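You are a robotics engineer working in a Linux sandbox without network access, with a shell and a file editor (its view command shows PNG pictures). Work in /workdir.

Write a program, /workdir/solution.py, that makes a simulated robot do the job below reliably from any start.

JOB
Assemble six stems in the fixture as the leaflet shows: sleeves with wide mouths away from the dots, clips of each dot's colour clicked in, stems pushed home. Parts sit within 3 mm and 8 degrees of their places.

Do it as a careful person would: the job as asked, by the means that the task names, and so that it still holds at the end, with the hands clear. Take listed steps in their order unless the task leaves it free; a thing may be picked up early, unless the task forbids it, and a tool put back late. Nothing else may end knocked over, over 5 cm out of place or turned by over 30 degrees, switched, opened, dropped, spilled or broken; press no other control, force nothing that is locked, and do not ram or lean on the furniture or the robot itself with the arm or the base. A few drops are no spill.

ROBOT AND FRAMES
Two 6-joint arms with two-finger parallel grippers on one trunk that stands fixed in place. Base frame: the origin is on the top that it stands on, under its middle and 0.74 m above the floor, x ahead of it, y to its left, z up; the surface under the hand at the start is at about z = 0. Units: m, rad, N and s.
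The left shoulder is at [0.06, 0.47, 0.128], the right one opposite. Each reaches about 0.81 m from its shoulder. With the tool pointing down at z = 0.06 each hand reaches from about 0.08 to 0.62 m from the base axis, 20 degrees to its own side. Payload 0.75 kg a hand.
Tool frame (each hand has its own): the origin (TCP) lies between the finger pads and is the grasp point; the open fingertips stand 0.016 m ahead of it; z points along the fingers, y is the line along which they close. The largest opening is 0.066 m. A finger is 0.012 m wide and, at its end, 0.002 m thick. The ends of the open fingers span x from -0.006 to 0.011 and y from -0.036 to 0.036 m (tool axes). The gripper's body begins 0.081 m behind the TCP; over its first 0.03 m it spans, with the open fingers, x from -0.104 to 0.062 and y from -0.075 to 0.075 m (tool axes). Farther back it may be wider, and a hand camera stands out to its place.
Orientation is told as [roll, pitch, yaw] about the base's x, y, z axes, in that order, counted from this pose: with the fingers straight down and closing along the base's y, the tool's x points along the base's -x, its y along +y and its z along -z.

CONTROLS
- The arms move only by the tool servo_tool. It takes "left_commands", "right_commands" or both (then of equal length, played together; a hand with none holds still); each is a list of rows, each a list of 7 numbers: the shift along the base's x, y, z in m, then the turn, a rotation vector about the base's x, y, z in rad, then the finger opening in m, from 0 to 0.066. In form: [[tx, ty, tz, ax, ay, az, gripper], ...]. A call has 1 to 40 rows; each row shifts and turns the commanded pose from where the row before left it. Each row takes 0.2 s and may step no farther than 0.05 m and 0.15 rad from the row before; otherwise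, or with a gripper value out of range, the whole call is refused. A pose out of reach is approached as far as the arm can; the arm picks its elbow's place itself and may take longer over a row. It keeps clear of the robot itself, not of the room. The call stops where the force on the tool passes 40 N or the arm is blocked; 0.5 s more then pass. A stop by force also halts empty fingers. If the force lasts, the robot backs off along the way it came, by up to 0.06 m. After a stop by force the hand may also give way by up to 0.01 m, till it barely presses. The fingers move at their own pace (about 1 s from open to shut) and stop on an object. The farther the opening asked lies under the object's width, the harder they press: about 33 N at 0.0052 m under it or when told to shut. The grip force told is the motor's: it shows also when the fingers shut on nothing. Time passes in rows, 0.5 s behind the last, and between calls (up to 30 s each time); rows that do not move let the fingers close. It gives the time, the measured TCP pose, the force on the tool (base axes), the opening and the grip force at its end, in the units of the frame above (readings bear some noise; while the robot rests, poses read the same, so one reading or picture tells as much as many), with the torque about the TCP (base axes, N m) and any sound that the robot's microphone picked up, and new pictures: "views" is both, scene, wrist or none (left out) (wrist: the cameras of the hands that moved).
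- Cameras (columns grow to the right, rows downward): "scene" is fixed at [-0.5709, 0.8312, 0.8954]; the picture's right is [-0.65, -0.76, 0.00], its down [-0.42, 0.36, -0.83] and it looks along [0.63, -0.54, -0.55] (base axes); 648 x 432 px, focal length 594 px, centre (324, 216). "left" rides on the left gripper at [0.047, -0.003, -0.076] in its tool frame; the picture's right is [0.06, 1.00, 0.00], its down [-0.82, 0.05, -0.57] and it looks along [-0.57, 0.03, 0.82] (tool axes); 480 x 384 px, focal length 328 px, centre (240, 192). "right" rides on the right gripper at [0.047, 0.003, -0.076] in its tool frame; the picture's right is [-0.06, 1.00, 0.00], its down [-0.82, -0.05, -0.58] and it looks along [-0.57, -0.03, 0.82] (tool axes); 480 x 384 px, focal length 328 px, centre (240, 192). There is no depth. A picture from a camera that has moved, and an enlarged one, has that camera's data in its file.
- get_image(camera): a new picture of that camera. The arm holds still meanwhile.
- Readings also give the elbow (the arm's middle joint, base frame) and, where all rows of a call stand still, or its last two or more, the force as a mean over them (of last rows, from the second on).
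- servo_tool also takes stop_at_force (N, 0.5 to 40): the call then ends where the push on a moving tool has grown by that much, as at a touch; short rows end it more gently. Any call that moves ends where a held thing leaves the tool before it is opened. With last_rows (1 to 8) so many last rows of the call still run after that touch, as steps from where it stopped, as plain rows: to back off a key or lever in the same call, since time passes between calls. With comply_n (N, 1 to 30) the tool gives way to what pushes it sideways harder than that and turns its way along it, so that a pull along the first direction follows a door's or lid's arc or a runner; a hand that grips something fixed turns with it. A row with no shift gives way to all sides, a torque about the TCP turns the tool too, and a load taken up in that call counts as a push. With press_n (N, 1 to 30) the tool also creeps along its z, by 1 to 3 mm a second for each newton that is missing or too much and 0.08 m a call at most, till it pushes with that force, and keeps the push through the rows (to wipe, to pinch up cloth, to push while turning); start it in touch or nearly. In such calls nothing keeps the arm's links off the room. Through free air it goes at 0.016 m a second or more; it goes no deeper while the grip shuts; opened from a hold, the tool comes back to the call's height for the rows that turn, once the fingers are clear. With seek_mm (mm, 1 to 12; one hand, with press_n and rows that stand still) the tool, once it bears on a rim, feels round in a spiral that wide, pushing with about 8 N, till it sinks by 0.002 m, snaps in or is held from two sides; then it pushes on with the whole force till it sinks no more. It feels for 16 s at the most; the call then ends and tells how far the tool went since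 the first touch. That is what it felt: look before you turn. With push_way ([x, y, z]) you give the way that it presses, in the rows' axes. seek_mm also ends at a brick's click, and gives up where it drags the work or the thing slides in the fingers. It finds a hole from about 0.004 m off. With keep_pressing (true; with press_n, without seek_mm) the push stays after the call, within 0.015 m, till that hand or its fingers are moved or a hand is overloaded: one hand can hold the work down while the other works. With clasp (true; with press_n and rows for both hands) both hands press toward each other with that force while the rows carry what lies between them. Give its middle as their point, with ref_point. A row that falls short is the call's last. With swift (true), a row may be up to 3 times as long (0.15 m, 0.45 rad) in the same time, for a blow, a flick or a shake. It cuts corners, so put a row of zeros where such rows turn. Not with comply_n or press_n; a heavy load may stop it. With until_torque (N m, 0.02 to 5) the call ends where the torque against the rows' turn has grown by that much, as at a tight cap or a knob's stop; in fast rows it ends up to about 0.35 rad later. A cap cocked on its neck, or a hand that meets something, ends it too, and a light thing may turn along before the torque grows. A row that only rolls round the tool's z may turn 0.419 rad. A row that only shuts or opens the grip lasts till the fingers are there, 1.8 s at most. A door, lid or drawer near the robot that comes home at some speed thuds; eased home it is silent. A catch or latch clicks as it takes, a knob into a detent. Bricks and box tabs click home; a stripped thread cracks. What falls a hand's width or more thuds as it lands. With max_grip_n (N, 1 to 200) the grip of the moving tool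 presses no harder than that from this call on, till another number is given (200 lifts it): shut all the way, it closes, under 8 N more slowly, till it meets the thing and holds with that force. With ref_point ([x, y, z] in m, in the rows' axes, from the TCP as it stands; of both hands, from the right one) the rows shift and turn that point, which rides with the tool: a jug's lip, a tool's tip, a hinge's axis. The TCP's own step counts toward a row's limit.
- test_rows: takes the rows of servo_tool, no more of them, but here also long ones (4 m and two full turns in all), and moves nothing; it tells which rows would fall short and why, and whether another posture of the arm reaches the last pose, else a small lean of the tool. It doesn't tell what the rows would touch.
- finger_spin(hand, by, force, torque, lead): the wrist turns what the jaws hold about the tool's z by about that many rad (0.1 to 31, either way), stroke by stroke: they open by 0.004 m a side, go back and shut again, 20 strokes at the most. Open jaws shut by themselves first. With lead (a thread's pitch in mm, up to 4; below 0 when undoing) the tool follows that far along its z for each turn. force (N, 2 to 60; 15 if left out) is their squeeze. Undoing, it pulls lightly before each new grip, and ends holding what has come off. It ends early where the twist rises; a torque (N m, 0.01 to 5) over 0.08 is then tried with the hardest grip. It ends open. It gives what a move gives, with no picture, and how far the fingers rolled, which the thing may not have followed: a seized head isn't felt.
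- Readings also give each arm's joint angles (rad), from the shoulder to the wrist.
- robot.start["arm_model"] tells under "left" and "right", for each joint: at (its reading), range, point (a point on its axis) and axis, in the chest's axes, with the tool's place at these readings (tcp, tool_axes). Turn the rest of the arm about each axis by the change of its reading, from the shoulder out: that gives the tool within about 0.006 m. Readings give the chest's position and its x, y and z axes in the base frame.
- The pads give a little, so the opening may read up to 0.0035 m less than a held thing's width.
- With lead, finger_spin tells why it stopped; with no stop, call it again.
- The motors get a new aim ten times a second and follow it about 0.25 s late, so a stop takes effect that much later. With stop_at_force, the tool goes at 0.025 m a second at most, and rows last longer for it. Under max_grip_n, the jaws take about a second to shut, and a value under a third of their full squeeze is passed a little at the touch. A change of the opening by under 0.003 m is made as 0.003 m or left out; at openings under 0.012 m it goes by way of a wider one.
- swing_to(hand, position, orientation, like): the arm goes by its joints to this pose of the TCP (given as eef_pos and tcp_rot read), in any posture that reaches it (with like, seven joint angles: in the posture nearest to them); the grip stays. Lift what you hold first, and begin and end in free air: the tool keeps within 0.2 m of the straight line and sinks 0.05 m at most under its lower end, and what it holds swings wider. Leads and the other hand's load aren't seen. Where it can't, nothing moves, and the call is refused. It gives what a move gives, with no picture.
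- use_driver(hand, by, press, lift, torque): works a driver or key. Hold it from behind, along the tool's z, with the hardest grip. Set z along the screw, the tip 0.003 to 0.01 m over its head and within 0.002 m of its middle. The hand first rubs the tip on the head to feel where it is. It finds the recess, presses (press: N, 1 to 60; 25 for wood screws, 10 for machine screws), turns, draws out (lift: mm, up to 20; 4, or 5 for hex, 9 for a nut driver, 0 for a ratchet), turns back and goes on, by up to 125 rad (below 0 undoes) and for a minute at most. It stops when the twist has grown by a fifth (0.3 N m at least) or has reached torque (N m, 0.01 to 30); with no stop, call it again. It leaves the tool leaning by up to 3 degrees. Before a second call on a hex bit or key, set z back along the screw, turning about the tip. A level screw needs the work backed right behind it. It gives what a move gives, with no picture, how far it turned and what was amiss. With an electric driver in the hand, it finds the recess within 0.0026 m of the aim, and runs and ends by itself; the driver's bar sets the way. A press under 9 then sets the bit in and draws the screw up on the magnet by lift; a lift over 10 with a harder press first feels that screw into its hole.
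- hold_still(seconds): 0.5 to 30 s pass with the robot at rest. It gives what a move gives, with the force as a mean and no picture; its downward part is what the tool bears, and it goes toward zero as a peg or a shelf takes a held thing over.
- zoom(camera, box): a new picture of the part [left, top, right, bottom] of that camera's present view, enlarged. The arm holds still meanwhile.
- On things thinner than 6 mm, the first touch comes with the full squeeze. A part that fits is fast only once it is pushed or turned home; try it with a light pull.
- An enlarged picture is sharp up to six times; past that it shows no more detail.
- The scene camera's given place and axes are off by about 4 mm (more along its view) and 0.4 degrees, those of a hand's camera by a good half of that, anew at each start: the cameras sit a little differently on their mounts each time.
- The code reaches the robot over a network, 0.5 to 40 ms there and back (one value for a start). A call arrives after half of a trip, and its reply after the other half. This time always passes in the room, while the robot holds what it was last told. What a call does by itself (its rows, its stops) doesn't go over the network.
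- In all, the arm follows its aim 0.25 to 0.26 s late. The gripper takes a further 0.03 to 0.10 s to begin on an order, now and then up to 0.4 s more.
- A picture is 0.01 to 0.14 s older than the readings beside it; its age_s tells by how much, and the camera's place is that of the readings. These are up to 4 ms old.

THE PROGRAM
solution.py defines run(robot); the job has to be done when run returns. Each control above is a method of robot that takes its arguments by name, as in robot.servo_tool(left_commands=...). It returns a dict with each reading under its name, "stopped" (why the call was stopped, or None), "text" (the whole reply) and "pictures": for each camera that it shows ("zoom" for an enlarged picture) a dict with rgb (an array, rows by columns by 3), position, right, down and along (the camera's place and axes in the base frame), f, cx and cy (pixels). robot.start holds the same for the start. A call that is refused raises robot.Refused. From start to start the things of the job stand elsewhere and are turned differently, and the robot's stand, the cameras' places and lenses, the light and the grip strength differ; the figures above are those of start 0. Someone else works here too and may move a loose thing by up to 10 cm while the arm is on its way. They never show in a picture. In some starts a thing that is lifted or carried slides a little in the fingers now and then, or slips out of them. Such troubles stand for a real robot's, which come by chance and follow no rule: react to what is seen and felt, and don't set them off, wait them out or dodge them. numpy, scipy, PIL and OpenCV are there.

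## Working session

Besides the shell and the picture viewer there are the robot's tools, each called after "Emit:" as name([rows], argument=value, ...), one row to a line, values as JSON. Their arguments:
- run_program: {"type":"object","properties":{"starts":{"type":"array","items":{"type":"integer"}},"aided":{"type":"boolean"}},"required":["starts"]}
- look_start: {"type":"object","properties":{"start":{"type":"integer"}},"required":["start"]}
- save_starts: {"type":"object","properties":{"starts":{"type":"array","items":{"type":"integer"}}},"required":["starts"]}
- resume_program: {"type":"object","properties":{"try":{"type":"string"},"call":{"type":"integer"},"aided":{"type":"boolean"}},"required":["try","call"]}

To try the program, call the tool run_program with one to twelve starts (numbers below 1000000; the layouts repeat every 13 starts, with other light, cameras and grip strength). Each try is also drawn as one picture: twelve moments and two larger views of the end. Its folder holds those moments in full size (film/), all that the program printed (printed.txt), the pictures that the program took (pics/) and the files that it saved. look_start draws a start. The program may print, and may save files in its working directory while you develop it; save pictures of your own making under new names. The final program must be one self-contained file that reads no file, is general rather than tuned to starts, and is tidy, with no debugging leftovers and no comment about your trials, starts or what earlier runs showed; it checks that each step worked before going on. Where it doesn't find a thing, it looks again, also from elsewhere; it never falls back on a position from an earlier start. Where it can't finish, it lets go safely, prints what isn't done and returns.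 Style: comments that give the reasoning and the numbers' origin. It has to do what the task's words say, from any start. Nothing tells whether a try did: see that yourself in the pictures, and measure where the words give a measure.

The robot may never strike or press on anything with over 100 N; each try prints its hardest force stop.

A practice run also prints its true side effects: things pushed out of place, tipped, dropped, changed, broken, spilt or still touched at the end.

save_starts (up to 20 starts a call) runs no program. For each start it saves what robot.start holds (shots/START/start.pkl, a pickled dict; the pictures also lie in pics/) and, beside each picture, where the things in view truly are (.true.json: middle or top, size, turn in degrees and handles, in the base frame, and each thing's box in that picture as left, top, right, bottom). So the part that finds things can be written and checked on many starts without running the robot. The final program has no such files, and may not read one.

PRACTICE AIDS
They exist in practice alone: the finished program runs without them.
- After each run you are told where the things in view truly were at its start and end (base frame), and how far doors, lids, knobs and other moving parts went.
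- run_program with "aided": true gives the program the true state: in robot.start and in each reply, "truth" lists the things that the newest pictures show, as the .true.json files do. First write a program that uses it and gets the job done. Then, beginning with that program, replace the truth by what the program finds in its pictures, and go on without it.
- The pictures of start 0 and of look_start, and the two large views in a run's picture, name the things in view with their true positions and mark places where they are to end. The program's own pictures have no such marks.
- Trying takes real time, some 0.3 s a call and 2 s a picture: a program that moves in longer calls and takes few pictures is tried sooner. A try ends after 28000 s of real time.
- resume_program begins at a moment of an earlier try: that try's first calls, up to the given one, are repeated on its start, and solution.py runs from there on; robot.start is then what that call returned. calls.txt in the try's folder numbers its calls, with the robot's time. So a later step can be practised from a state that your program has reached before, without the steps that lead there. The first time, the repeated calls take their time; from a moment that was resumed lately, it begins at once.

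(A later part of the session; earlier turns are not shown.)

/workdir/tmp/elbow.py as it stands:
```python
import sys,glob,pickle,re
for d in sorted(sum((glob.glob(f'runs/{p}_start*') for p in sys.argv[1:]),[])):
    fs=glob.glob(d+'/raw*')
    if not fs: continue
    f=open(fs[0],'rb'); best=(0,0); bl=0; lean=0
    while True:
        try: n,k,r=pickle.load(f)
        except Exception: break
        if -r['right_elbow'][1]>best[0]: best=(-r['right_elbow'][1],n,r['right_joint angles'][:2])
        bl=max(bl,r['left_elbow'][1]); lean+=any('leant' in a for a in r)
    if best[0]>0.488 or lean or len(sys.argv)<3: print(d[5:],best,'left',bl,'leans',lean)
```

Emit:
run_program(starts=[245,411,519,311,319,514,505,312])

```text
start 245: the program ran to its end; ended at 1511 s after 1021 calls; force stops 0; side effects: none; picture: runs/095_start245/film.png
truly, at the start (base frame, m): large grey sleeve middle [0.286, -0.317, 0.013], turned -89.0 degrees; thick orange stem middle [0.12, 0.106, 0.006], turned -109.0 degrees; large grey sleeve middle [0.424, -0.494, 0.013], turned 14.0 degrees; thick orange stem middle [0.139, 0.348, 0.006], turned -1.0 degrees; large grey sleeve middle [0.314, -0.17, 0.013], turned 106.0 degrees; thick orange stem middle [0.298, 0.337, 0.006], turned -89.0 degrees; large grey sleeve middle [0.412, -0.265, 0.013], turned -111.0 degrees; thick orange stem middle [0.376, 0.203, 0.006], turned -83.0 degrees; large grey sleeve middle [0.112, -0.124, 0.013], turned -170.0 degrees; thick orange stem middle [0.489, 0.347, 0.006], turned -96.0 degrees; large grey sleeve middle [0.538, -0.356, 0.013], turned -140.0 degrees; thick orange stem middle [0.439, 0.307, 0.006], turned -91.0 degrees; clip board middle [0.202, -0.318, 0.008],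 turned -89.0 degrees; cordless inspection lamp middle [0.051, 0.739, 0.238], turned -145.0 degrees
truly, at the end (base frame, m): large grey sleeve middle [0.292, 0.001, 0.043], turned -90.0 degrees; thick orange stem middle [0.196, -0.031, 0.04], turned -90.0 degrees; large grey sleeve middle [0.244, 0.001, 0.043], turned -90.0 degrees; thick orange stem middle [0.436, -0.031, 0.04], turned -90.0 degrees; large grey sleeve middle [0.388, 0.001, 0.043], turned -90.0 degrees; thick orange stem middle [0.243, -0.031, 0.04], turned -90.0 degrees; large grey sleeve middle [0.339, 0.001, 0.043], turned -90.0 degrees; thick orange stem middle [0.292, -0.031, 0.04], turned -90.0 degrees; large grey sleeve middle [0.196, 0.001, 0.043], turned -90.0 degrees; thick orange stem middle [0.388, -0.032, 0.04], turned -90.0 degrees; large grey sleeve middle [0.436, 0.001, 0.043], turned -90.0 degrees; thick orange stem middle [0.34, -0.031, 0.04], turned -90.0 degrees; red clip middle [0.436, -0.002, 0.055], turned -92.0 degrees; blue clip middle [0.244, -0.002, 0.055], turned -88.0 degrees; red clip middle [0.196, -0.002, 0.055], turned -93.0 degrees; clip board middle [0.202, -0.318, 0.008], turned -89.0 degrees
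Bay 4: the sleeve does not sit in its cradle.
Bay 6: the sleeve does not sit in its cradle.
Bay 5: the stem is stuck.
Bay 6: the stem is stuck.
All six stems are assembled.

start 411: the program ran to its end; ended at 1255 s after 847 calls; force stops 0; side effects: none; picture: runs/095_start411/film.png
truly, at the start (base frame, m): large grey sleeve middle [0.124, -0.053, 0.013], turned -92.0 degrees; thick orange stem middle [0.063, 0.258, 0.006], turned 161.0 degrees; large grey sleeve middle [0.513, -0.408, 0.013], turned 169.0 degrees; thick orange stem middle [0.483, 0.341, 0.006], turned 94.0 degrees; large grey sleeve middle [0.233, -0.137, 0.013], turned 1.0 degrees; thick orange stem middle [0.258, 0.307, 0.006], turned 86.0 degrees; large grey sleeve middle [0.412, -0.297, 0.013], turned -10.0 degrees; thick orange stem middle [0.352, 0.381, 0.006], turned -80.0 degrees; large grey sleeve middle [0.365, -0.173, 0.013], turned 132.0 degrees; thick orange stem middle [0.242, 0.121, 0.006], turned -167.0 degrees; large grey sleeve middle [-0.014, -0.213, 0.013], turned -111.0 degrees; thick orange stem middle [0.421, 0.288, 0.006], turned -90.0 degrees; red clip middle [0.206, -0.198, 0.02], turned -87.0 degrees; blue clip middle [0.21, -0.274, 0.02], turned -87.0 degrees; green clip middle [0.214, -0.35, 0.02], turned -87.0 degrees; blue clip middle [0.212, -0.312, 0.02], turned -87.0 degrees
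truly, at the end (base frame, m): large grey sleeve middle [0.244, 0.001, 0.043], turned -90.0 degrees; thick orange stem middle [0.435, -0.031, 0.04], turned -90.0 degrees; large grey sleeve middle [0.339, 0.001, 0.043], turned -90.0 degrees; thick orange stem middle [0.245, -0.031, 0.04], turned -90.0 degrees; large grey sleeve middle [0.195, 0.001, 0.043], turned -90.0 degrees; thick orange stem middle [0.386, -0.032, 0.04], turned -90.0 degrees; large grey sleeve middle [0.292, 0.001, 0.043], turned -90.0 degrees; thick orange stem middle [0.338, -0.031, 0.04], turned -90.0 degrees; large grey sleeve middle [0.387, 0.001, 0.043], turned -90.0 degrees; thick orange stem middle [0.194, -0.031, 0.04], turned -90.0 degrees; large grey sleeve middle [0.435, 0.001, 0.043], turned -90.0 degrees; thick orange stem middle [0.292, -0.031, 0.04], turned -90.0 degrees; red clip middle [0.195, -0.002, 0.055], turned -90.0 degrees; blue clip middle [0.339, -0.002, 0.055], turned -90.0 degrees; green clip middle [0.292, -0.002, 0.055], turned -90.0 degrees; blue clip middle [0.244, -0.002, 0.055], turned -89.0 degrees
Bay 3: the right arm did not get there.
Bay 4: the stem is stuck.
All six stems are assembled.

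start 519: the program ran to its end; ended at 1203 s after 835 calls; force stops 0; side effects: none; picture: runs/095_start519/film.png
truly, at the start (base frame, m): large grey sleeve middle [0.16, 0.09, 0.013], turned 22.0 degrees; thick orange stem middle [0.232, 0.296, 0.006], turned -92.0 degrees; large grey sleeve middle [0.21, -0.442, 0.013], turned -69.0 degrees; thick orange stem middle [0.286, 0.333, 0.006], turned -87.0 degrees; large grey sleeve middle [0.442, -0.167, 0.013], turned 39.0 degrees; thick orange stem middle [0.131, 0.272, 0.006], turned -109.0 degrees; large grey sleeve middle [0.382, -0.389, 0.013], turned 80.0 degrees; thick orange stem middle [0.342, 0.347, 0.006], turned -94.0 degrees; large grey sleeve middle [0.515, -0.35, 0.013], turned 2.0 degrees; thick orange stem middle [0.419, 0.236, 0.006], turned -90.0 degrees; large grey sleeve middle [0.479, -0.439, 0.013], turned -148.0 degrees; thick orange stem middle [0.55, 0.423, 0.006], turned -7.0 degrees; cordless inspection lamp middle [0.101, 0.739, 0.238], turned -145.0 degrees; clip board middle [0.146, -0.231, 0.008], turned -73.0 degrees
truly, at the end (base frame, m): large grey sleeve middle [0.245, 0.001, 0.043], turned -90.0 degrees; thick orange stem middle [0.245, -0.031, 0.04], turned -90.0 degrees; large grey sleeve middle [0.485, 0.001, 0.043], turned -90.0 degrees; thick orange stem middle [0.294, -0.031, 0.04], turned -90.0 degrees; large grey sleeve middle [0.293, 0.001, 0.043], turned -90.0 degrees; thick orange stem middle [0.484, -0.032, 0.04], turned -90.0 degrees; large grey sleeve middle [0.437, 0.001, 0.043], turned -90.0 degrees; thick orange stem middle [0.438, -0.031, 0.04], turned -90.0 degrees; large grey sleeve middle [0.39, 0.001, 0.043], turned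 -90.0 degrees; thick orange stem middle [0.342, -0.031, 0.04], turned -90.0 degrees; large grey sleeve middle [0.341, 0.001, 0.043], turned -90.0 degrees; thick orange stem middle [0.39, -0.032, 0.04], turned -90.0 degrees; red clip middle [0.245, -0.002, 0.055], turned -90.0 degrees; blue clip middle [0.293, -0.002, 0.055], turned -90.0 degrees; red clip middle [0.485, -0.002, 0.055], turned -88.0 degrees; clip board middle [0.146, -0.231, 0.008], turned -73.0 degrees
Bay 3: the right arm did not get there.
All six stems are assembled.

start 311: the program ran to its end; ended at 1209 s after 835 calls; force stops 0; side effects: none; picture: runs/095_start311/film.png
truly, at the start (base frame, m): large grey sleeve middle [0.16, 0.09, 0.013], turned 22.0 degrees; thick orange stem middle [0.232, 0.296, 0.006], turned -92.0 degrees; large grey sleeve middle [0.21, -0.442, 0.013], turned -69.0 degrees; thick orange stem middle [0.286, 0.333, 0.006], turned -87.0 degrees; large grey sleeve middle [0.442, -0.167, 0.013], turned 39.0 degrees; thick orange stem middle [0.131, 0.272, 0.006], turned -109.0 degrees; large grey sleeve middle [0.382, -0.389, 0.013], turned 80.0 degrees; thick orange stem middle [0.342, 0.347, 0.006], turned -94.0 degrees; large grey sleeve middle [0.515, -0.35, 0.013], turned 2.0 degrees; thick orange stem middle [0.419, 0.236, 0.006], turned -90.0 degrees; large grey sleeve middle [0.479, -0.439, 0.013], turned -148.0 degrees; thick orange stem middle [0.55, 0.423, 0.006], turned -7.0 degrees; cordless inspection lamp middle [0.101, 0.739, 0.238], turned -145.0 degrees; clip board middle [0.146, -0.231, 0.008], turned -73.0 degrees
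truly, at the end (base frame, m): large grey sleeve middle [0.245, 0.001, 0.043], turned -90.0 degrees; thick orange stem middle [0.246, -0.031, 0.04], turned -90.0 degrees; thick orange stem middle [0.294, -0.031, 0.04], turned -90.0 degrees; large grey sleeve middle [0.294, 0.001, 0.043], turned -90.0 degrees; thick orange stem middle [0.486, -0.032, 0.04], turned -90.0 degrees; large grey sleeve middle [0.438, 0.001, 0.043], turned -90.0 degrees; thick orange stem middle [0.438, -0.031, 0.04], turned -90.0 degrees; large grey sleeve middle [0.341, 0.001, 0.043], turned -90.0 degrees; thick orange stem middle [0.34, -0.031, 0.04], turned -90.0 degrees; large grey sleeve middle [0.389, 0.001, 0.043], turned -90.0 degrees; thick orange stem middle [0.389, -0.031, 0.04], turned -90.0 degrees; red clip middle [0.245, -0.002, 0.055], turned -90.0 degrees; blue clip middle [0.294, -0.002, 0.055], turned -90.0 degrees; red clip middle [0.485, -0.002, 0.055], turned -90.0 degrees; clip board middle [0.146, -0.231, 0.008], turned -73.0 degrees; cordless inspection lamp middle [0.101, 0.739, 0.238], turned -145.0 degrees
All six stems are assembled.

start 319: the program ran to its end; ended at 1302 s after 895 calls; force stops 0; side effects: none; picture: runs/095_start319/film.png
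truly, at the start (base frame, m): large grey sleeve middle [0.34, -0.191, 0.013], turned -87.0 degrees; thick orange stem middle [0.214, 0.333, 0.006], turned -96.0 degrees; large grey sleeve middle [0.303, -0.414, 0.013], turned 54.0 degrees; thick orange stem middle [0.147, 0.191, 0.006], turned -98.0 degrees; large grey sleeve middle [0.426, -0.428, 0.013], turned 1.0 degrees; thick orange stem middle [0.292, 0.357, 0.006], turned -86.0 degrees; large grey sleeve middle [-0.004, -0.236, 0.013], turned 74.0 degrees; thick orange stem middle [0.34, 0.399, 0.006], turned -94.0 degrees; large grey sleeve middle [0.432, -0.166, 0.013], turned -64.0 degrees; thick orange stem middle [0.385, 0.297, 0.006], turned -89.0 degrees; large grey sleeve middle [0.473, -0.281, 0.013], turned -168.0 degrees; thick orange stem middle [0.489, 0.413, 0.006], turned -91.0 degrees; clip board middle [0.2, -0.3, 0.008], turned -96.0 degrees; cordless inspection lamp middle [0.051, 0.739, 0.238], turned -145.0 degrees
truly, at the end (base frame, m): large grey sleeve middle [0.387, 0.001, 0.043], turned -90.0 degrees; thick orange stem middle [0.435, -0.032, 0.04], turned -90.0 degrees; large grey sleeve middle [0.292, 0.001, 0.043], turned -90.0 degrees; thick orange stem middle [0.195, -0.031, 0.04], turned -90.0 degrees; large grey sleeve middle [0.244, 0.001, 0.043], turned -90.0 degrees; thick orange stem middle [0.388, -0.031, 0.04], turned -90.0 degrees; large grey sleeve middle [0.435, 0.001, 0.043], turned -90.0 degrees; thick orange stem middle [0.292, -0.031, 0.04], turned -90.0 degrees; large grey sleeve middle [0.195, 0.001, 0.043], turned -90.0 degrees; thick orange stem middle [0.339, -0.031, 0.04], turned -90.0 degrees; large grey sleeve middle [0.339, 0.001, 0.043], turned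 -90.0 degrees; thick orange stem middle [0.243, -0.031, 0.04], turned -90.0 degrees; red clip middle [0.435, -0.002, 0.055], turned -92.0 degrees; green clip middle [0.387, -0.002, 0.055], turned -88.0 degrees; blue clip middle [0.244, -0.002, 0.055], turned -92.0 degrees; green clip middle [0.292, -0.002, 0.055], turned -91.0 degrees
Bay 1: the left arm did not get there.
Bay 1: the left arm did not get there.
Bay 6: the sleeve has slipped out.
Bay 6: the sleeve has turned in the fingers.
Bay 6: the clip has not clicked in.
All six stems are assembled.

start 514: the program ran to its end; ended at 1145 s after 797 calls; force stops 0; side effects: none; picture: runs/095_start514/film.png
truly, at the start (base frame, m): large grey sleeve middle [0.34, -0.191, 0.013], turned -87.0 degrees; thick orange stem middle [0.214, 0.333, 0.006], turned -96.0 degrees; large grey sleeve middle [0.303, -0.414, 0.013], turned 54.0 degrees; thick orange stem middle [0.147, 0.191, 0.006], turned -97.0 degrees; large grey sleeve middle [0.426, -0.428, 0.013], turned 1.0 degrees; thick orange stem middle [0.291, 0.358, 0.006], turned -86.0 degrees; large grey sleeve middle [-0.004, -0.236, 0.013], turned 74.0 degrees; thick orange stem middle [0.34, 0.399, 0.006], turned -94.0 degrees; large grey sleeve middle [0.432, -0.166, 0.013], turned -64.0 degrees; thick orange stem middle [0.385, 0.297, 0.006], turned -89.0 degrees; large grey sleeve middle [0.473, -0.281, 0.013], turned -168.0 degrees; thick orange stem middle [0.489, 0.413, 0.006], turned -91.0 degrees; clip board middle [0.201, -0.3, 0.008], turned -96.0 degrees; cordless inspection lamp middle [0.05, 0.739, 0.238], turned -145.0 degrees; cordless inspection lamp switch middle [0.053, 0.654, 0.032], slid to -0.0 (shut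 0.0, open 0.002)
truly, at the end (base frame, m): large grey sleeve middle [0.387, 0.001, 0.043], turned -90.0 degrees; thick orange stem middle [0.435, -0.031, 0.04], turned -90.0 degrees; large grey sleeve middle [0.291, 0.001, 0.043], turned -90.0 degrees; thick orange stem middle [0.194, -0.031, 0.04], turned -90.0 degrees; large grey sleeve middle [0.243, 0.001, 0.043], turned -90.0 degrees; thick orange stem middle [0.388, -0.031, 0.04], turned -90.0 degrees; large grey sleeve middle [0.435, 0.001, 0.043], turned -90.0 degrees; thick orange stem middle [0.292, -0.031, 0.04], turned -90.0 degrees; large grey sleeve middle [0.195, 0.001, 0.043], turned -90.0 degrees; thick orange stem middle [0.34, -0.031, 0.04], turned -90.0 degrees; large grey sleeve middle [0.339, 0.001, 0.043], turned -90.0 degrees; thick orange stem middle [0.242, -0.031, 0.04], turned -90.0 degrees; red clip middle [0.435, -0.002, 0.055], turned -90.0 degrees; blue clip middle [0.243, -0.002, 0.055], turned -90.0 degrees; red clip middle [0.195, -0.002, 0.055], turned -90.0 degrees; clip board middle [0.2, -0.3, 0.008], turned -96.0 degrees
truly, parts that move: cordless inspection lamp switch slides from 0 (shut) to 2 (open) mm: -0 at the start, -0 to -0 on the way, -0 at the end
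All six stems are assembled.

start 505: the program ran to its end; ended at 2042 s after 1176 calls; force stops 0; side effects: none; picture: runs/095_start505/film.png
truly, at the start (base frame, m): large grey sleeve middle [0.286, -0.317, 0.013], turned -89.0 degrees; thick orange stem middle [0.12, 0.106, 0.006], turned -109.0 degrees; large grey sleeve middle [0.424, -0.494, 0.013], turned 14.0 degrees; thick orange stem middle [0.139, 0.348, 0.006], turned -1.0 degrees; large grey sleeve middle [0.314, -0.17, 0.013], turned 106.0 degrees; thick orange stem middle [0.298, 0.337, 0.006], turned -89.0 degrees; large grey sleeve middle [0.412, -0.265, 0.013], turned -111.0 degrees; thick orange stem middle [0.376, 0.203, 0.006], turned -83.0 degrees; large grey sleeve middle [0.112, -0.124, 0.013], turned -170.0 degrees; thick orange stem middle [0.489, 0.347, 0.006], turned -96.0 degrees; large grey sleeve middle [0.538, -0.356, 0.013], turned -140.0 degrees; thick orange stem middle [0.439, 0.307, 0.006], turned -91.0 degrees; clip board middle [0.202, -0.318, 0.008], turned -89.0 degrees; cordless inspection lamp middle [0.051, 0.739, 0.238], turned -145.0 degrees
truly, at the end (base frame, m): large grey sleeve middle [0.291, 0.002, 0.043], turned -91.0 degrees; thick orange stem middle [0.196, -0.031, 0.04], turned -90.0 degrees; large grey sleeve middle [0.243, 0.001, 0.043], turned -90.0 degrees; thick orange stem middle [0.436, -0.031, 0.04], turned -90.0 degrees; large grey sleeve middle [0.387, 0.001, 0.043], turned -90.0 degrees; thick orange stem middle [0.29, -0.026, 0.04], turned -90.0 degrees; large grey sleeve middle [0.339, 0.001, 0.043], turned -90.0 degrees; thick orange stem middle [0.242, -0.031, 0.04], turned -90.0 degrees; large grey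 sleeve middle [0.196, 0.001, 0.043], turned -90.0 degrees; thick orange stem middle [0.388, -0.031, 0.04], turned -90.0 degrees; large grey sleeve middle [0.435, 0.001, 0.043], turned -90.0 degrees; thick orange stem middle [0.339, -0.031, 0.04], turned -90.0 degrees; red clip middle [0.435, -0.002, 0.055], turned -91.0 degrees; blue clip middle [0.339, -0.002, 0.055], turned -90.0 degrees; green clip middle [0.291, -0.001, 0.055], turned -93.0 degrees; green clip middle [0.387, -0.002, 0.055], turned -91.0 degrees
Bay 1: the clip has not clicked in.
Bay 3: the sleeve does not sit in its cradle.
Bay 3: no sleeve can be taken.
Bay 3: no sleeve can be taken.
Bay 3: the stem is not home.
Bay 3: the stem is not home.
Bay 6: the stem has slipped out.
Bay 3: the stem is not home.
All six stems are assembled.

start 312: the program ran to its end; ended at 1196 s after 829 calls; force stops 0; side effects: none; picture: runs/095_start312/film.png
truly, at the start (base frame, m): large grey sleeve middle [0.15, -0.043, 0.013], turned -97.0 degrees; thick orange stem middle [0.12, 0.244, 0.006], turned -117.0 degrees; large grey sleeve middle [0.324, -0.347, 0.013], turned 94.0 degrees; thick orange stem middle [0.29, 0.396, 0.006], turned -93.0 degrees; large grey sleeve middle [0.423, -0.181, 0.013], turned 158.0 degrees; thick orange stem middle [0.339, 0.298, 0.006], turned -86.0 degrees; large grey sleeve middle [0.091, -0.27, 0.013], turned 151.0 degrees; thick orange stem middle [0.387, 0.274, 0.006], turned -94.0 degrees; large grey sleeve middle [0.515, -0.309, 0.013], turned -99.0 degrees; thick orange stem middle [0.432, 0.308, 0.006], turned -90.0 degrees; large grey sleeve middle [0.434, -0.407, 0.013], turned -80.0 degrees; thick orange stem middle [0.557,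 0.338, 0.006], turned 38.0 degrees; red clip middle [0.255, -0.164, 0.02], turned -93.0 degrees; blue clip middle [0.251, -0.24, 0.02], turned -93.0 degrees; green clip middle [0.247, -0.316, 0.02], turned -93.0 degrees; blue clip middle [0.249, -0.278, 0.02], turned -93.0 degrees
truly, at the end (base frame, m): large grey sleeve middle [0.245, 0.001, 0.043], turned -90.0 degrees; thick orange stem middle [0.484, -0.031, 0.04], turned -90.0 degrees; large grey sleeve middle [0.438, 0.001, 0.043], turned -90.0 degrees; thick orange stem middle [0.437, -0.031, 0.04], turned -90.0 degrees; large grey sleeve middle [0.293, 0.001, 0.043], turned -90.0 degrees; thick orange stem middle [0.245, -0.031, 0.04], turned -90.0 degrees; large grey sleeve middle [0.485, 0.001, 0.043], turned -90.0 degrees; thick orange stem middle [0.39, -0.031, 0.04], turned -90.0 degrees; large grey sleeve middle [0.342, 0.001, 0.043], turned -90.0 degrees; thick orange stem middle [0.294, -0.031, 0.04], turned -90.0 degrees; large grey sleeve middle [0.39, 0.001, 0.043], turned -90.0 degrees; thick orange stem middle [0.342, -0.031, 0.04], turned -90.0 degrees; red clip middle [0.245, -0.002, 0.055], turned -90.0 degrees; blue clip middle [0.293, -0.002, 0.055], turned -88.0 degrees; red clip middle [0.485, -0.002, 0.055], turned -90.0 degrees; clip board middle [0.25, -0.259, 0.008], turned -93.0 degrees
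Bay 1: the stem has slipped out.
Bay 4: the fingers did not close on the blue clip.
All six stems are assembled.
```

```bash
cd /workdir; R=$(ls -d runs/*_start245 | tail -1 | cut -c6-8); echo $R; python tmp/elbow.py $R; grep -c "leant" runs/${R}_start*/log.txt; grep "MISHAP" runs/${R}_start*/log.txt | cut -c1-140
```

```text
095
095_start245 (0.4839, 407, [1.011, -0.248]) left 0.5101 leans 0
095_start311 (0.484, 94, [0.707, -0.269]) left 0.486 leans 0
095_start312 (0.4851, 385, [0.757, -0.265]) left 0.4822 leans 0
095_start319 (0.4869, 453, [0.92, -0.267]) left 0.498 leans 0
095_start411 (0.4898, 398, [0.272, -0.447]) left 0.515 leans 0
095_start505 (0.486, 560, [0.951, -0.262]) left 0.5081 leans 0
095_start514 (0.4849, 403, [0.916, -0.257]) left 0.4922 leans 0
095_start519 (0.491, 355, [0.288, -0.445]) left 0.4809 leans 0
runs/095_start245/log.txt:0
runs/095_start311/log.txt:0
runs/095_start312/log.txt:0
runs/095_start319/log.txt:0
runs/095_start411/log.txt:0
runs/095_start505/log.txt:0
runs/095_start514/log.txt:0
runs/095_start519/log.txt:0
runs/095_start245/log.txt:[278 467s] MISHAP the sleeve does not sit in its cradle
runs/095_start245/log.txt:[352 589s] MISHAP the sleeve does not sit in its cradle
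runs/095_start245/log.txt:[824 1241s] MISHAP the stem is stuck
runs/095_start245/log.txt:[939 1395s] MISHAP the stem is stuck
runs/095_start312/log.txt:[150 273s] MISHAP the stem has slipped out
runs/095_start312/log.txt:[429 674s] MISHAP the fingers did not close on the blue clip
runs/095_start319/log.txt:[130 233s] MISHAP the left arm did not get there
runs/095_start319/log.txt:[137 241s] MISHAP the left arm did not get there
runs/095_start319/log.txt:[293 471s] MISHAP the sleeve has slipped out
runs/095_start319/log.txt:[329 534s] MISHAP the sleeve has turned in the fingers
runs/095_start319/log.txt:[565 854s] MISHAP the clip has not clicked in
runs/095_start411/log.txt:[382 619s] MISHAP the right arm did not get there
runs/095_start411/log.txt:[669 1000s] MISHAP the stem is stuck
runs/095_start505/log.txt:[167 336s] MISHAP the clip has not clicked in
runs/095_start505/log.txt:[692 1057s] MISHAP the sleeve does not sit in its cradle
runs/095_start505/log.txt:[762 1301s] MISHAP no sleeve can be taken
runs/095_start505/log.txt:[821 1484s] MISHAP no sleeve can be taken
runs/095_start505/log.txt:[909 1668s] MISHAP the stem is not home
runs/095_start505/log.txt:[920 1684s] MISHAP the stem is not home
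runs/095_start505/log.txt:[1044 1846s] MISHAP the stem has slipped out
runs/095_start505/log.txt:[1133 1970s] MISHAP the stem is not home
runs/095_start519/log.txt:[360 584s] MISHAP the right arm did not get there
```

```bash
cd /workdir && L=runs/095_start505/log.txt; grep -n "STEP\|CHOSE\|MISHAP" $L | sed -n '/STEP stem 1/,$p' | cut -c1-170; awk -F'[][ ]' '$2>=655 && $2<=700' $L | grep -v "match other\|   go " | cut -c1-170 | head -90
```

```text
2187:[593 926s] STEP stem 1 real 774s
2188:[593 926s]  CHOSE ('stem', '(62.1,200.9,5.5|0.0,0.0,-83.9)', 'left', 0.0, '(-48.3,0.0,-3.0|0.0,-12.0,0.0)', 'square')
2299:[643 993s] STEP stem 2 real 807s
2300:[643 993s]  CHOSE ('stem', '(-14.3,334.0,5.5|0.0,0.0,-88.7)', 'left', 0.1, '(-48.3,0.0,-3.0|0.0,-12.0,0.0)', 'square')
2406:[692 1057s] MISHAP the sleeve does not sit in its cradle
2409:[693 1060s]  CHOSE ('sleeve', '(-24.9,0.2,42.6|-18.3,-1.1,-88.7)', 'left', 1.0, '(3.1,0.0,-5.3|0.0,-8.0,0.0)', 'square')
2660:[699 1082s]  CHOSE ('sleeve', '(-24.1,2.0,50.0|48.3,1.2,-89.9)', 'left', 0.1, '(1.6,0.0,-6.0|0.0,0.0,0.0)', 'SHUNT')
2712:[719 1152s]  CHOSE ('sleeve', '(-23.6,173.5,13.2|42.0,0.0,-90.4)', 'left', 2.8, '(2.9,0.4,-0.6|33.9,-12.5,-8.3)', 'SHUNT')
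2734:[722 1157s]  CHOSE ('sleeve', '(-20.7,171.1,13.2|-42.0,0.0,-86.1)', 'left', 0.0, '(1.6,-1.1,-1.7|-33.0,0.0,0.0)', 'SHUNT')
2773:[726 1167s]  CHOSE ('sleeve', '(-22.2,171.0,13.2|42.0,0.0,-87.0)', 'left', 2.8, '(2.9,0.4,-0.6|33.9,-12.5,-8.3)', 'SHUNT')
2793:[728 1172s]  CHOSE ('sleeve', '(-19.6,165.4,13.2|42.0,0.0,91.9)', 'left', 0.0, '(1.6,1.1,-1.7|33.0,0.0,0.0)', 'SHUNT')
2813:[730 1181s]  CHOSE ('sleeve', '(-22.9,174.3,13.2|42.0,0.0,-93.1)', 'left', 2.8, '(2.9,0.4,-0.6|33.9,-12.5,-8.3)', 'SHUNT')
2852:[734 1196s]  CHOSE ('sleeve', '(-21.6,170.8,13.2|42.0,0.0,-88.2)', 'left', 4.1, '(2.9,0.4,-0.6|-33.9,12.5,171.7)', 'SHUNT')
2872:[736 1205s]  CHOSE ('sleeve', '(-21.8,173.4,12.5|0.0,0.0,-88.3)', 'left', 0.0, '(1.6,0.0,-6.0|0.0,0.0,0.0)', 'square')
2911:[740 1217s]  CHOSE ('sleeve', '(-24.2,172.1,13.2|-42.0,0.0,-90.8)', 'left', 0.0, '(1.6,-1.1,-1.7|33.0,0.0,180.0)', 'SHUNT')
2931:[742 1225s]  CHOSE ('sleeve', '(-21.3,174.5,13.2|42.0,0.0,-95.3)', 'left', 3.0, '(1.6,1.1,-1.7|33.0,0.0,0.0)', 'SHUNT')
2970:[746 1238s]  CHOSE ('sleeve', '(-21.7,171.5,13.2|42.0,0.0,-88.2)', 'left', 4.1, '(2.9,0.4,-0.6|-33.9,12.5,171.7)', 'SHUNT')
2990:[748 1248s]  CHOSE ('sleeve', '(-21.8,173.6,12.5|0.0,0.0,-87.9)', 'left', 0.6, '(1.6,0.0,-6.0|0.0,0.0,180.0)', 'square')
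3030:[753 1265s]  CHOSE ('sleeve', '(-23.8,174.1,13.2|42.0,0.0,-89.7)', 'left', 4.3, '(2.9,0.4,-0.6|-33.9,12.5,171.7)', 'SHUNT')
3051:[756 1280s]  CHOSE ('sleeve', '(-22.8,173.8,12.5|0.0,0.0,-88.6)', 'left', 1.0, '(3.1,0.0,-5.3|0.0,-8.0,0.0)', 'square')
3090:[760 1292s]  CHOSE ('sleeve', '(-22.0,171.0,13.2|42.0,0.0,-87.0)', 'left', 3.9, '(2.9,0.4,-0.6|-33.9,12.5,171.7)', 'SHUNT')
3110:[762 1301s] MISHAP no sleeve can be taken
3113:[763 1303s]  CHOSE ('sleeve', '(-22.4,173.8,12.5|0.0,0.0,-88.2)', 'left', 1.2, '(0.1,0.0,-5.3|0.0,8.0,0.0)', 'square')
3133:[765 1310s]  CHOSE ('sleeve', '(-24.0,171.7,13.2|42.0,0.0,-88.6)', 'left', 5.4, '(1.6,1.1,-1.7|-33.0,0.0,180.0)', 'SHUNT')
3174:[770 1326s]  CHOSE ('sleeve', '(-24.6,173.1,13.2|42.0,0.0,-93.6)', 'left', 5.8, '(2.9,0.4,-0.6|33.9,-12.5,-8.3)', 'SHUNT')
3213:[774 1336s]  CHOSE ('sleeve', '(-22.4,173.5,17.0|90.0,0.0,-87.8)', 'left', 6.8, '(1.6,1.1,-1.7|33.0,0.0,0.0)', 'SHUNT')
3252:[778 1345s]  CHOSE ('sleeve', '(-21.6,171.2,13.2|42.0,0.0,-88.1)', 'left', 7.1, '(2.9,0.4,-0.6|-33.9,12.5,171.7)', 'SHUNT')
3272:[780 1354s]  CHOSE ('sleeve', '(-22.3,173.8,12.5|0.0,0.0,-87.2)', 'left', 1.2, '(0.1,0.0,-5.3|0.0,8.0,0.0)', 'square')
3292:[782 1363s]  CHOSE ('sleeve', '(-24.5,171.9,13.2|42.0,0.0,-88.2)', 'left', 7.0, '(2.9,0.4,-0.6|-33.9,12.5,171.7)', 'SHUNT')
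3337:[789 1381s]  CHOSE ('sleeve', '(-25.8,173.2,13.2|42.0,0.0,-91.6)', 'left', 8.3, '(1.6,1.1,-1.7|-33.0,0.0,180.0)', 'SHUNT')
3378:[794 1395s]  CHOSE ('sleeve', '(-24.6,173.1,13.2|42.0,0.0,-94.1)', 'left', 8.8, '(2.9,0.4,-0.6|33.9,-12.5,-8.3)', 'SHUNT')
3398:[796 1401s]  CHOSE ('sleeve', '(-21.5,172.3,13.2|-42.0,0.0,-86.3)', 'left', 0.0, '(1.6,-1.1,-1.7|33.0,0.0,180.0)', 'SHUNT')
3418:[798 1411s]  CHOSE ('sleeve', '(-22.8,174.1,13.2|42.0,0.0,-93.6)', 'left', 8.8, '(2.9,0.4,-0.6|33.9,-12.5,-8.3)', 'SHUNT')
3457:[802 1426s]  CHOSE ('sleeve', '(-22.1,172.0,13.2|42.0,0.0,-88.3)', 'left', 10.1, '(2.9,0.4,-0.6|-33.9,12.5,171.7)', 'SHUNT')
3477:[804 1435s]  CHOSE ('sleeve', '(-22.5,173.8,12.5|0.0,0.0,-88.0)', 'left', 1.2, '(0.1,0.0,-5.3|0.0,8.0,0.0)', 'square')
3516:[808 1449s]  CHOSE ('sleeve', '(-22.8,169.9,13.2|42.0,0.0,-87.9)', 'left', 10.0, '(2.9,0.4,-0.6|-33.9,12.5,171.7)', 'SHUNT')
3536:[810 1458s]  CHOSE ('sleeve', '(-23.0,173.6,12.5|0.0,0.0,-87.9)', 'left', 1.3, '(3.1,-0.0,-5.3|0.0,8.0,180.0)', 'square')
3584:[819 1480s]  CHOSE ('sleeve', '(-24.2,174.7,12.5|0.0,0.0,-89.8)', 'left', 1.7, '(0.1,0.0,-5.3|0.0,-8.0,180.0)', 'square')
3604:[821 1484s] MISHAP no sleeve can be taken
3607:[822 1487s]  CHOSE ('sleeve', '(-24.7,174.6,13.2|42.0,0.0,-91.0)', 'left', 10.3, '(1.6,1.1,-1.7|33.0,0.0,0.0)', 'SHUNT')
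3646:[826 1499s]  CHOSE ('sleeve', '(-21.9,171.1,13.2|42.0,0.0,-88.2)', 'left', 10.1, '(2.9,0.4,-0.6|-33.9,12.5,171.7)', 'SHUNT')
3666:[828 1508s]  CHOSE ('sleeve', '(-22.5,173.7,12.5|0.0,0.0,-87.6)', 'left', 2.0, '(4.6,0.0,-4.6|0.0,-16.0,0.0)', 'square')
3705:[832 1521s]  CHOSE ('sleeve', '(-22.1,170.9,13.2|42.0,0.0,-86.5)', 'left', 8.7, '(0.3,0.4,-0.6|-33.9,-12.5,-171.7)', 'SHUNT')
3744:[836 1534s]  CHOSE ('sleeve', '(-24.7,173.1,13.2|42.0,0.0,-94.3)', 'left', 1.3, '(-1.2,0.0,-4.7|0.0,-15.0,180.0)', 'SHUNT')
3789:[843 1552s]  CHOSE ('sleeve', '(-23.9,174.9,12.5|0.0,0.0,-89.9)', 'left', 2.0, '(4.6,-0.0,-4.6|0.0,16.0,180.0)', 'square')
3809:[845 1556s]  CHOSE ('sleeve', '(-23.2,172.8,13.2|42.0,0.0,-87.9)', 'left', 10.0, '(2.9,0.4,-0.6|-33.9,12.5,171.7)', 'SHUNT')
3855:[853 1580s]  CHOSE ('sleeve', '(-26.1,172.9,13.2|42.0,0.0,-91.3)', 'left', 1.3, '(4.4,-0.0,-4.7|0.0,15.0,180.0)', 'SHUNT')
3904:[871 1612s]  CHOSE ('sleeve', '(-23.7,191.6,13.2|42.0,0.0,-120.4)', 'left', 2.9, '(1.6,1.1,-1.7|33.0,0.0,0.0)', 'SHUNT')
3926:[874 1620s]  CHOSE ('sleeve', '(-20.8,189.8,12.5|0.0,0.0,-120.4)', 'left', 0.0, '(1.6,0.0,-6.0|0.0,0.0,0.0)', 'square')
4023:[909 1668s] MISHAP the stem is not home
4052:[920 1684s] MISHAP the stem is not home
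4082:[931 1698s] STEP stem 3 real 1390s
4083:[931 1698s]  CHOSE ('stem', '(125.7,304.3,5.5|0.0,0.0,-91.5)', 'left', 0.0, '(-48.3,0.0,-3.0|0.0,-12.0,0.0)', 'square')
4192:[980 1762s] STEP stem 4 real 1420s
4193:[980 1762s]  CHOSE ('stem', '(176.8,341.3,5.5|0.0,0.0,-95.7)', 'left', 0.0, '(-48.3,0.0,-3.0|0.0,-12.0,0.0)', 'square')
4302:[1029 1825s] STEP stem 5 real 1448s
4303:[1029 1825s]  CHOSE ('stem', '(-172.3,347.6,5.5|0.0,0.0,-1.4)', 'left', 3.7, '(31.2,0.0,-1.7|0.0,28.0,0.0)', 'SHUNT')
4329:[1044 1846s] MISHAP the stem has slipped out
4340:[1048 1852s]  CHOSE ('stem', '(-158.3,341.3,5.5|0.0,0.0,-0.9)', 'left', 3.9, '(32.9,0.0,-2.7|0.0,15.0,0.0)', 'SHUNT')
4384:[1072 1885s]  CHOSE ('stem', '(-100.2,340.5,5.5|0.0,0.0,58.5)', 'left', 1.6, '(-47.5,0.0,-2.5|0.0,-18.0,0.0)', 'square')
4495:[1122 1950s] STEP last check 5 real 1503s
4507:[1124 1954s] STEP last check 4 real 1506s
4521:[1127 1959s] STEP last check 3 real 1510s
4535:[1130 1964s] STEP last check 2 real 1515s
4548:[1133 1970s] MISHAP the stem is not home
4628:[1160 2008s] STEP last check 1 real 1538s
4642:[1163 2013s] STEP last check 0 real 1542s
4656:[1166 2019s] STEP last check 5 real 1546s
4670:[1169 2024s] STEP last check 4 real 1550s
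4684:[1172 2030s] STEP last check 3 real 1554s
[655 1007s]   l 1 [-0.   0.6  3. ] g26  -> [296.2 388.   17. ] F [-3.0, 2.5, 11.6] w25.4 
[655 1007s]   felt (-18.6,385.2,0.7|-0.1,-12.0,-88.3)
[656 1008s]   l 1 [0. 0. 0.] g0 {'max_grip_n': 200} -> [296.  387.7  17.1] F [-0.8, 1.6, 9.5] w7.8 
[657 1009s]   l 4 [ 4.9 -0.4 22.2] g0  -> [294.8 388.   32. ] F [-0.6, 0.4, -4.5] w7.8 
[658 1011s]   l 7 [ 1.4 19.9 74.3] g0  -> [297.4 405.4 105.2] F [0.2, -1.2, -5.5] w7.8 
[658 1011s]   VIA stem (-17.6,401.4,88.9|-0.3,-12.3,-88.8) (-17.6,401.4,118.9|-0.3,-12.3,-88.8)
[659 1013s]   l 4 [ 0.1  0.2 30. ] g0  -> [298.6 407.  135.7] F [-0.9, 1.5, -4.1] w7.8 
[660 1016s]   l 12 [  -1.9 -341.   -16.8] g0  -> [300.1  70.2 118.8] F [-4.2, 6.6, -1.8] w7.8 
[661 1016s]    match stem pic661 score 0.73 n 150 d [ 3.7 -0.6  1.9 -0.1  1.9 -0.1] wh 0.67 m 75.9 0.31s
[661 1016s]    match stem pic661 score 0.49 n 150 d [ 4.3 -0.2  1.6  0.2 -0.9  0. ] wh 0.66 m 34.9 0.43s
[661 1016s]   held (47.7,-0.0,-5.6|-0.0,11.5,-0.0) -> (51.7,-0.6,-4.5|-0.1,13.4,-0.1)
[661 1016s]    match fix pic661 score 0.74 n 306 d [ 0.  -0.3 -0.1 -0.  -0.1  0. ] wh 0.47 m 167 0.56s
[661 1016s]   located (0.0,0.0,0.0|0.0,0.0,0.0) score 0.74 hand (-16.2,68.1,103.2|-0.1,-10.8,-90.3)
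[662 1019s]   l 8 [ -5.5 190.6 -20.5] g0  -> [294.7 256.5 100.6] F [3.7, -4.5, 0.1] w7.8 
[663 1020s]   l 6 [ -3.3 -15.8 -53.8] g0  -> [293.5 242.9  51.5] F [0.9, 0.0, 2.8] w7.8 
[664 1022s]   l 3 [  2.8 -15.3   4.5] g0  -> [292.  230.5  52.8] F [-3.6, 3.8, -0.5] w7.8 
[665 1022s]    match stem pic665 score 0.76 n 152 d [ 0.4 -0.4 -0.7  0.3  0.4  0. ] wh 0.67 m 87.5 0.20s
[665 1022s]    match stem pic665 score 0.77 n 152 d [ 0.4 -0.4 -0.8  0.3  0.4  0. ] wh 0.67 m 88.5 0.10s
[665 1022s]   held (51.8,-0.0,-3.9|-0.0,12.8,-0.0) -> (52.0,-0.4,-4.8|0.3,13.2,0.0)
[665 1022s]    match fix pic665 score 0.63 n 96 d [-0.3 -0.4  0.4 -0.1 -0.  -0. ] wh 0.15 m 38.1 0.50s
[665 1022s]   located (0.0,0.0,0.0|0.0,0.0,0.0) score 0.63 hand (-23.4,227.9,36.8|-0.3,-12.9,-90.2)
[665 1022s]    match sleeve pic665 score 0.55 n 126 d [ 0.  -0.6  0.2  0.1  0.1  0.5] wh 0.56 m 37.7 0.08s
[665 1022s]   located (-24.6,-0.6,42.7|0.9,-0.1,-89.9) score 0.55 hand (-23.2,227.8,36.8|-0.3,-12.9,-90.2)
[666 1024s]   l 4 [-0.7 -9.2  0.8] g0  -> [291.  221.3  53. ] F [-3.6, 5.4, -0.9] w7.8 
[667 1025s]   l 3 [-1.2 -5.9  0.3] g0  -> [290.6 215.4  53. ] F [-3.1, 4.4, -1.5] w7.8 
[668 1026s]   l 2 [-0.  -7.6  0.4] g0  -> [289.4 208.1  52.8] F [-3.5, 4.7, 0.3] w7.8 
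[669 1027s]   l 4 [ 0.3 -8.  -0.7] g0  -> [290.4 200.5  51.4] F [-3.3, 5.0, 0.3] w7.8 
[670 1029s]   l 5 [  0.6 -15.4   0.1] g0  -> [291.7 184.5  52.4] F [-3.0, 4.4, 0.1] w7.8 
[671 1030s]   l 4 [ -0.9 -15.5  -0.1] g0  -> [290.5 169.2  51.1] F [-4.1, 5.1, -0.4] w7.8 
[672 1031s]   l 4 [  0.3 -15.6   1.2] g0  -> [291.6 154.2  52.6] F [-3.2, 5.0, 0.8] w7.8 
[673 1033s]   l 4 [ -0.6 -16.   -0.3] g0  -> [290.7 138.1  52. ] F [-3.9, 6.2, -0.5] w7.8 
[674 1034s]   l 4 [  0.3 -15.3   0.2] g0  -> [292.5 123.5  52.3] F [-3.6, 6.6, 0.4] w7.8 
[675 1036s]   l 5 [ -1.4 -16.   -0.1] g0  -> [290.8 107.   51.4] F [-3.8, 6.0, 0.1] w7.8 
[676 1037s]   l 4 [  0.4 -14.9   0.8] g0  -> [291.6  92.3  51.9] F [-3.0, 6.6, -0.6] w7.8 
[677 1038s]   l 4 [ -0.3 -15.6   0.3] g0  -> [290.3  77.4  52.3] F [-1.4, 5.0, 0.4] w7.8 
[678 1039s]   l 1 [1.1 2.1 3.1] g0  -> [290.9  76.4  52.6] F [0.8, -1.3, -0.6] w7.8 
[679 1040s]   l 1 [0. 0. 0.] g26 {'max_grip_n': 200} -> [290.9  76.4  52.7] F [-1.2, 0.6, -0.6] w25.9 
[680 1041s]   l 4 [ 4.4  1.5 25.9] g26  -> [290.5  78.1  70.4] F [0.2, -0.1, -5.8] w25.9 
[681 1043s]   l 5 [-3.  92.4 -3.2] g6  -> [291.6 166.3  77. ] F [4.9, -5.5, -0.8] w5.6 
[682 1044s]   l 6 [ -4.7  -9.7 -35.9] g6  -> [290.8 159.2  48.2] F [0.2, 0.1, 2.6] w5.6 
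[683 1046s]   l 5 [  2.  -21.2   4.6] g6  -> [290.  141.2  47.5] F [-4.3, 5.0, 0.0] w5.6 
[684 1048s]   l 5 [  0.9 -17.2   1.7] g6  -> [290.4 123.7  49.5] F [-4.2, 4.5, 0.9] w5.6 
[685 1049s]   l 4 [ -1.2 -14.9  -0.7] g6  -> [290.  109.9  47.8] F [-2.0, 4.6, 0.9] w5.6 
[686 1050s]   l 5 [  0.1 -18.1   1.2] g6  -> [290.1  91.4  48.6] F [-3.3, 6.3, 0.2] w5.6 
[687 1052s]   l 3 [ 0.1 -6.3  0.4] g6  -> [290.2  85.   49.3] F [-3.5, 6.3, -0.2] w5.6 
[688 1052s]   l 2 [ -4.3 -11.3   5.2] g6  -> [291.1  84.6  49.4] F [-2.5, 12.5, 1.9] w5.8 
[688 1052s]   lean [ 0. -7.  0.] (-23.9,80.2,34.1|0.1,-20.1,-89.6)
[689 1054s]   l 5 [ 4.8 34.3  9.8] g6  -> [288.7 101.8  60.4] F [3.8, -6.8, -1.4] w5.6 
[690 1055s]   l 4 [ 5.2 -1.8 27.2] g6  -> [291.9 104.2  83.4] F [-1.4, 1.1, -4.3] w5.6 
[691 1057s]   l 4 [ -1.1 -30.4  11.9] g66  -> [294.   75.9 102.7] F [-4.6, 5.9, -1.2] w65.5 
[692 1057s]    match fix pic692 score 0.75 n 473 d [-0.2 -0.4 -0.  -0.1  0.  -0. ] wh 0.70 m 266 0.40s
[692 1057s]   located (0.0,0.0,0.0|0.0,0.0,0.0) score 0.75 hand (-21.4,71.5,87.6|0.1,-19.9,-89.9)
[692 1057s]    match sleeve pic692 score 0.45 n 267 d [-0.2 -0.8 -0.  -3.8 -0.9  1.5] wh 1.00 m 53.6 0.74s
[692 1057s]    match sleeve pic692 score 0.48 n 250 d [-0.2 -0.8 -0.3 11.7 -1.6  0.8] wh 1.00 m 57 0.97s
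[692 1057s]    match sleeve pic692 score 0.48 n 251 d [ 0.4 -1.3  1.  -3.9  0.1 -0.5] wh 1.00 m 57 1.17s
[692 1057s]   located (-24.9,0.2,42.6|-18.3,-1.1,-88.7) score 0.48 hand (-21.4,71.5,87.6|0.1,-19.9,-89.9)
[692 1057s] MISHAP the sleeve does not sit in its cradle
[693 1060s]   l 3 [ 0.4  0.4 13.2] g66  -> [293.6  75.3 105.6] F [0.1, -0.2, -4.2] w65.5 
[693 1060s]  CHOSE ('sleeve', '(-24.9,0.2,42.6|-18.3,-1.1,-88.7)', 'left', 1.0, '(3.1,0.0,-5.3|0.0,-8.0,0.0)', 'square')
[694 1062s]   l 7 [ 19.8 -65.4 -12.3] g66  -> [312.1   6.2 102.6] F [-6.9, 10.0, -1.5] w65.5 
[695 1062s]    match sleeve pic695 score 0.40 n 237 d [ -1.1  -0.9   0.  -10.1  -2.7  -0.7] wh 0.85 m 37.5 0.91s
[695 1062s]    match sleeve pic695 score 0.36 n 240 d [-5.9 -0.8 -3.9  3.9 -3.9 -3. ] wh 0.80 m 30.1 2.25s
[695 1062s]    match sleeve pic695 score 0.42 n 197 d [ 1.5 -1.1  1.9 -4.9  2.3  2.8] wh 0.80 m 34.4 1.47s
[695 1062s]    match sleeve pic695 score 0.35 n 213 d [-5.9  0.7  2.7  3.   5.4  3.9] wh 0.80 m 26 1.52s
[695 1062s]    match sleeve pic695 score 0.48 n 206 d [ 1.8  0.  -1.1 -6.2  1.3  0.7] wh 0.76 m 47.2 2.43s
[695 1062s]    match sleeve pic695 score 0.40 n 217 d [ -5.7   1.3   0.  -10.1  -5.5  -7. ] wh 0.78 m 32.7 1.53s
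[695 1062s]    match sleeve pic695 score 0.49 n 210 d [-0.1 -0.4  1.4 13.4  0.4 -0.6] wh 0.80 m 48.9 1.30s
[695 1062s]    match sleeve pic695 score 0.39 n 239 d [-4.9  0.4 -1.1 11.  -6.2  5.6] wh 0.79 m 35.4 1.42s
[695 1062s]    match sleeve pic695 score 0.54 n 214 d [-2.8  0.8 -0.7  6.7  0.9 -0.2] wh 0.81 m 60.9 2.12s
[695 1062s]    match sleeve pic695 score 0.26 n 221 d [-19.4  -1.   14.1   3.4  -1.2  -2.2] wh 0.79 m 14.4 0.74s
[695 1062s]    match sleeve pic695 score 0.52 n 218 d [ -0.4  -1.    0.9 -17.7  -0.4  -3.1] wh 0.79 m 57.6 0.89s
[695 1062s]    match sleeve pic695 score 0.43 n 233 d [-2.9 -1.3 -0.9 -6.5 -0.9  3.5] wh 0.78 m 42 0.64s
[695 1062s]    match sleeve pic695 score 0.50 n 179 d [ 0.2  1.1 -0.2  2.4  0.9 -0.3] wh 0.77 m 44.7 1.83s
[695 1062s]    match sleeve pic695 score 0.40 n 192 d [ 0.3 -1.   0.5  0.4  1.8 -0.3] wh 0.77 m 30.4 2.09s
[695 1062s]    match sleeve pic695 score 0.53 n 171 d [ 1.7  0.5  1.3 -6.8 -1.4  0.3] wh 0.72 m 48.4 2.02s
[695 1062s]    match sleeve pic695 score 0.39 n 196 d [-3.9 -2.   0.4 -3.3  3.4  4.4] wh 0.76 m 30.1 1.78s
[695 1062s]   located NONE score 0.40 hand (-8.6,3.9,88.4|-18.1,-8.8,-85.8)
[696 1080s]   l 7 [-31.1  70.6 111.5] g66  -> [287.   74.9 204.5] F [-0.4, 1.3, -4.1] w65.5 
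[697 1080s]  known [('stem', [126, 304], -91, 0, 0.75), ('stem', [177, 341], -95, 0, 0.77), ('stem', [-172, 348], -1, 0, 0.59)]
[698 1082s]   l 7 [ 26.1 -30.1 -45.9] g66  -> [312.8  47.6 170.9] F [-2.9, 7.3, -0.7] w65.5 
[699 1082s]    match fix pic699 score 0.75 n 616 d [ 0.1 -0.7  0.2 -0.1 -0.  -0. ] wh 0.71 m 344 0.37s
[699 1082s]   located (0.0,0.0,0.0|0.0,0.0,0.0) score 0.75 hand (-0.2,51.7,155.3|-0.1,14.6,-119.9)
[699 1082s]    match sleeve pic699 score 0.49 n 227 d [  7.3  -4.2   3.8  13.4 -13.4   2.8] wh 1.00 m 51.5 0.67s
[699 1082s]    match sleeve pic699 score 0.41 n 212 d [-17.7   5.4   1.3 -13.4  -2.2  -0.4] wh 1.00 m 34.3 0.63s
[699 1082s]    match sleeve pic699 score 0.47 n 202 d [ 7.1  4.1 -4.4  5.6 13.1 -2. ] wh 1.00 m 42.4 0.48s
[699 1082s]    match sleeve pic699 score 0.33 n 133 d [ 24.6  -3.    2.  -18.1  -1.9  -0.9] wh 1.00 m 13.4 0.95s
[699 1082s]    match sleeve pic699 score 0.52 n 226 d [  7.1  -5.8   3.5 -13.8  -1.9  -1.5] wh 1.00 m 58.6 1.54s
[699 1082s]    match sleeve pic699 score 0.46 n 206 d [-18.2   1.4   5.    2.1   7.9  11.4] wh 1.00 m 41.2 1.55s
[699 1082s]    match sleeve pic699 score 0.54 n 218 d [ 6.7 -0.1  5.8 -5.6 -9.1  9.2] wh 1.00 m 62.3 0.89s
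[699 1082s]    match sleeve pic699 score 0.37 n 228 d [-17.2   3.2  -1.1  -4.8  -3.6  -2.1] wh 1.00 m 31.3 0.47s
```

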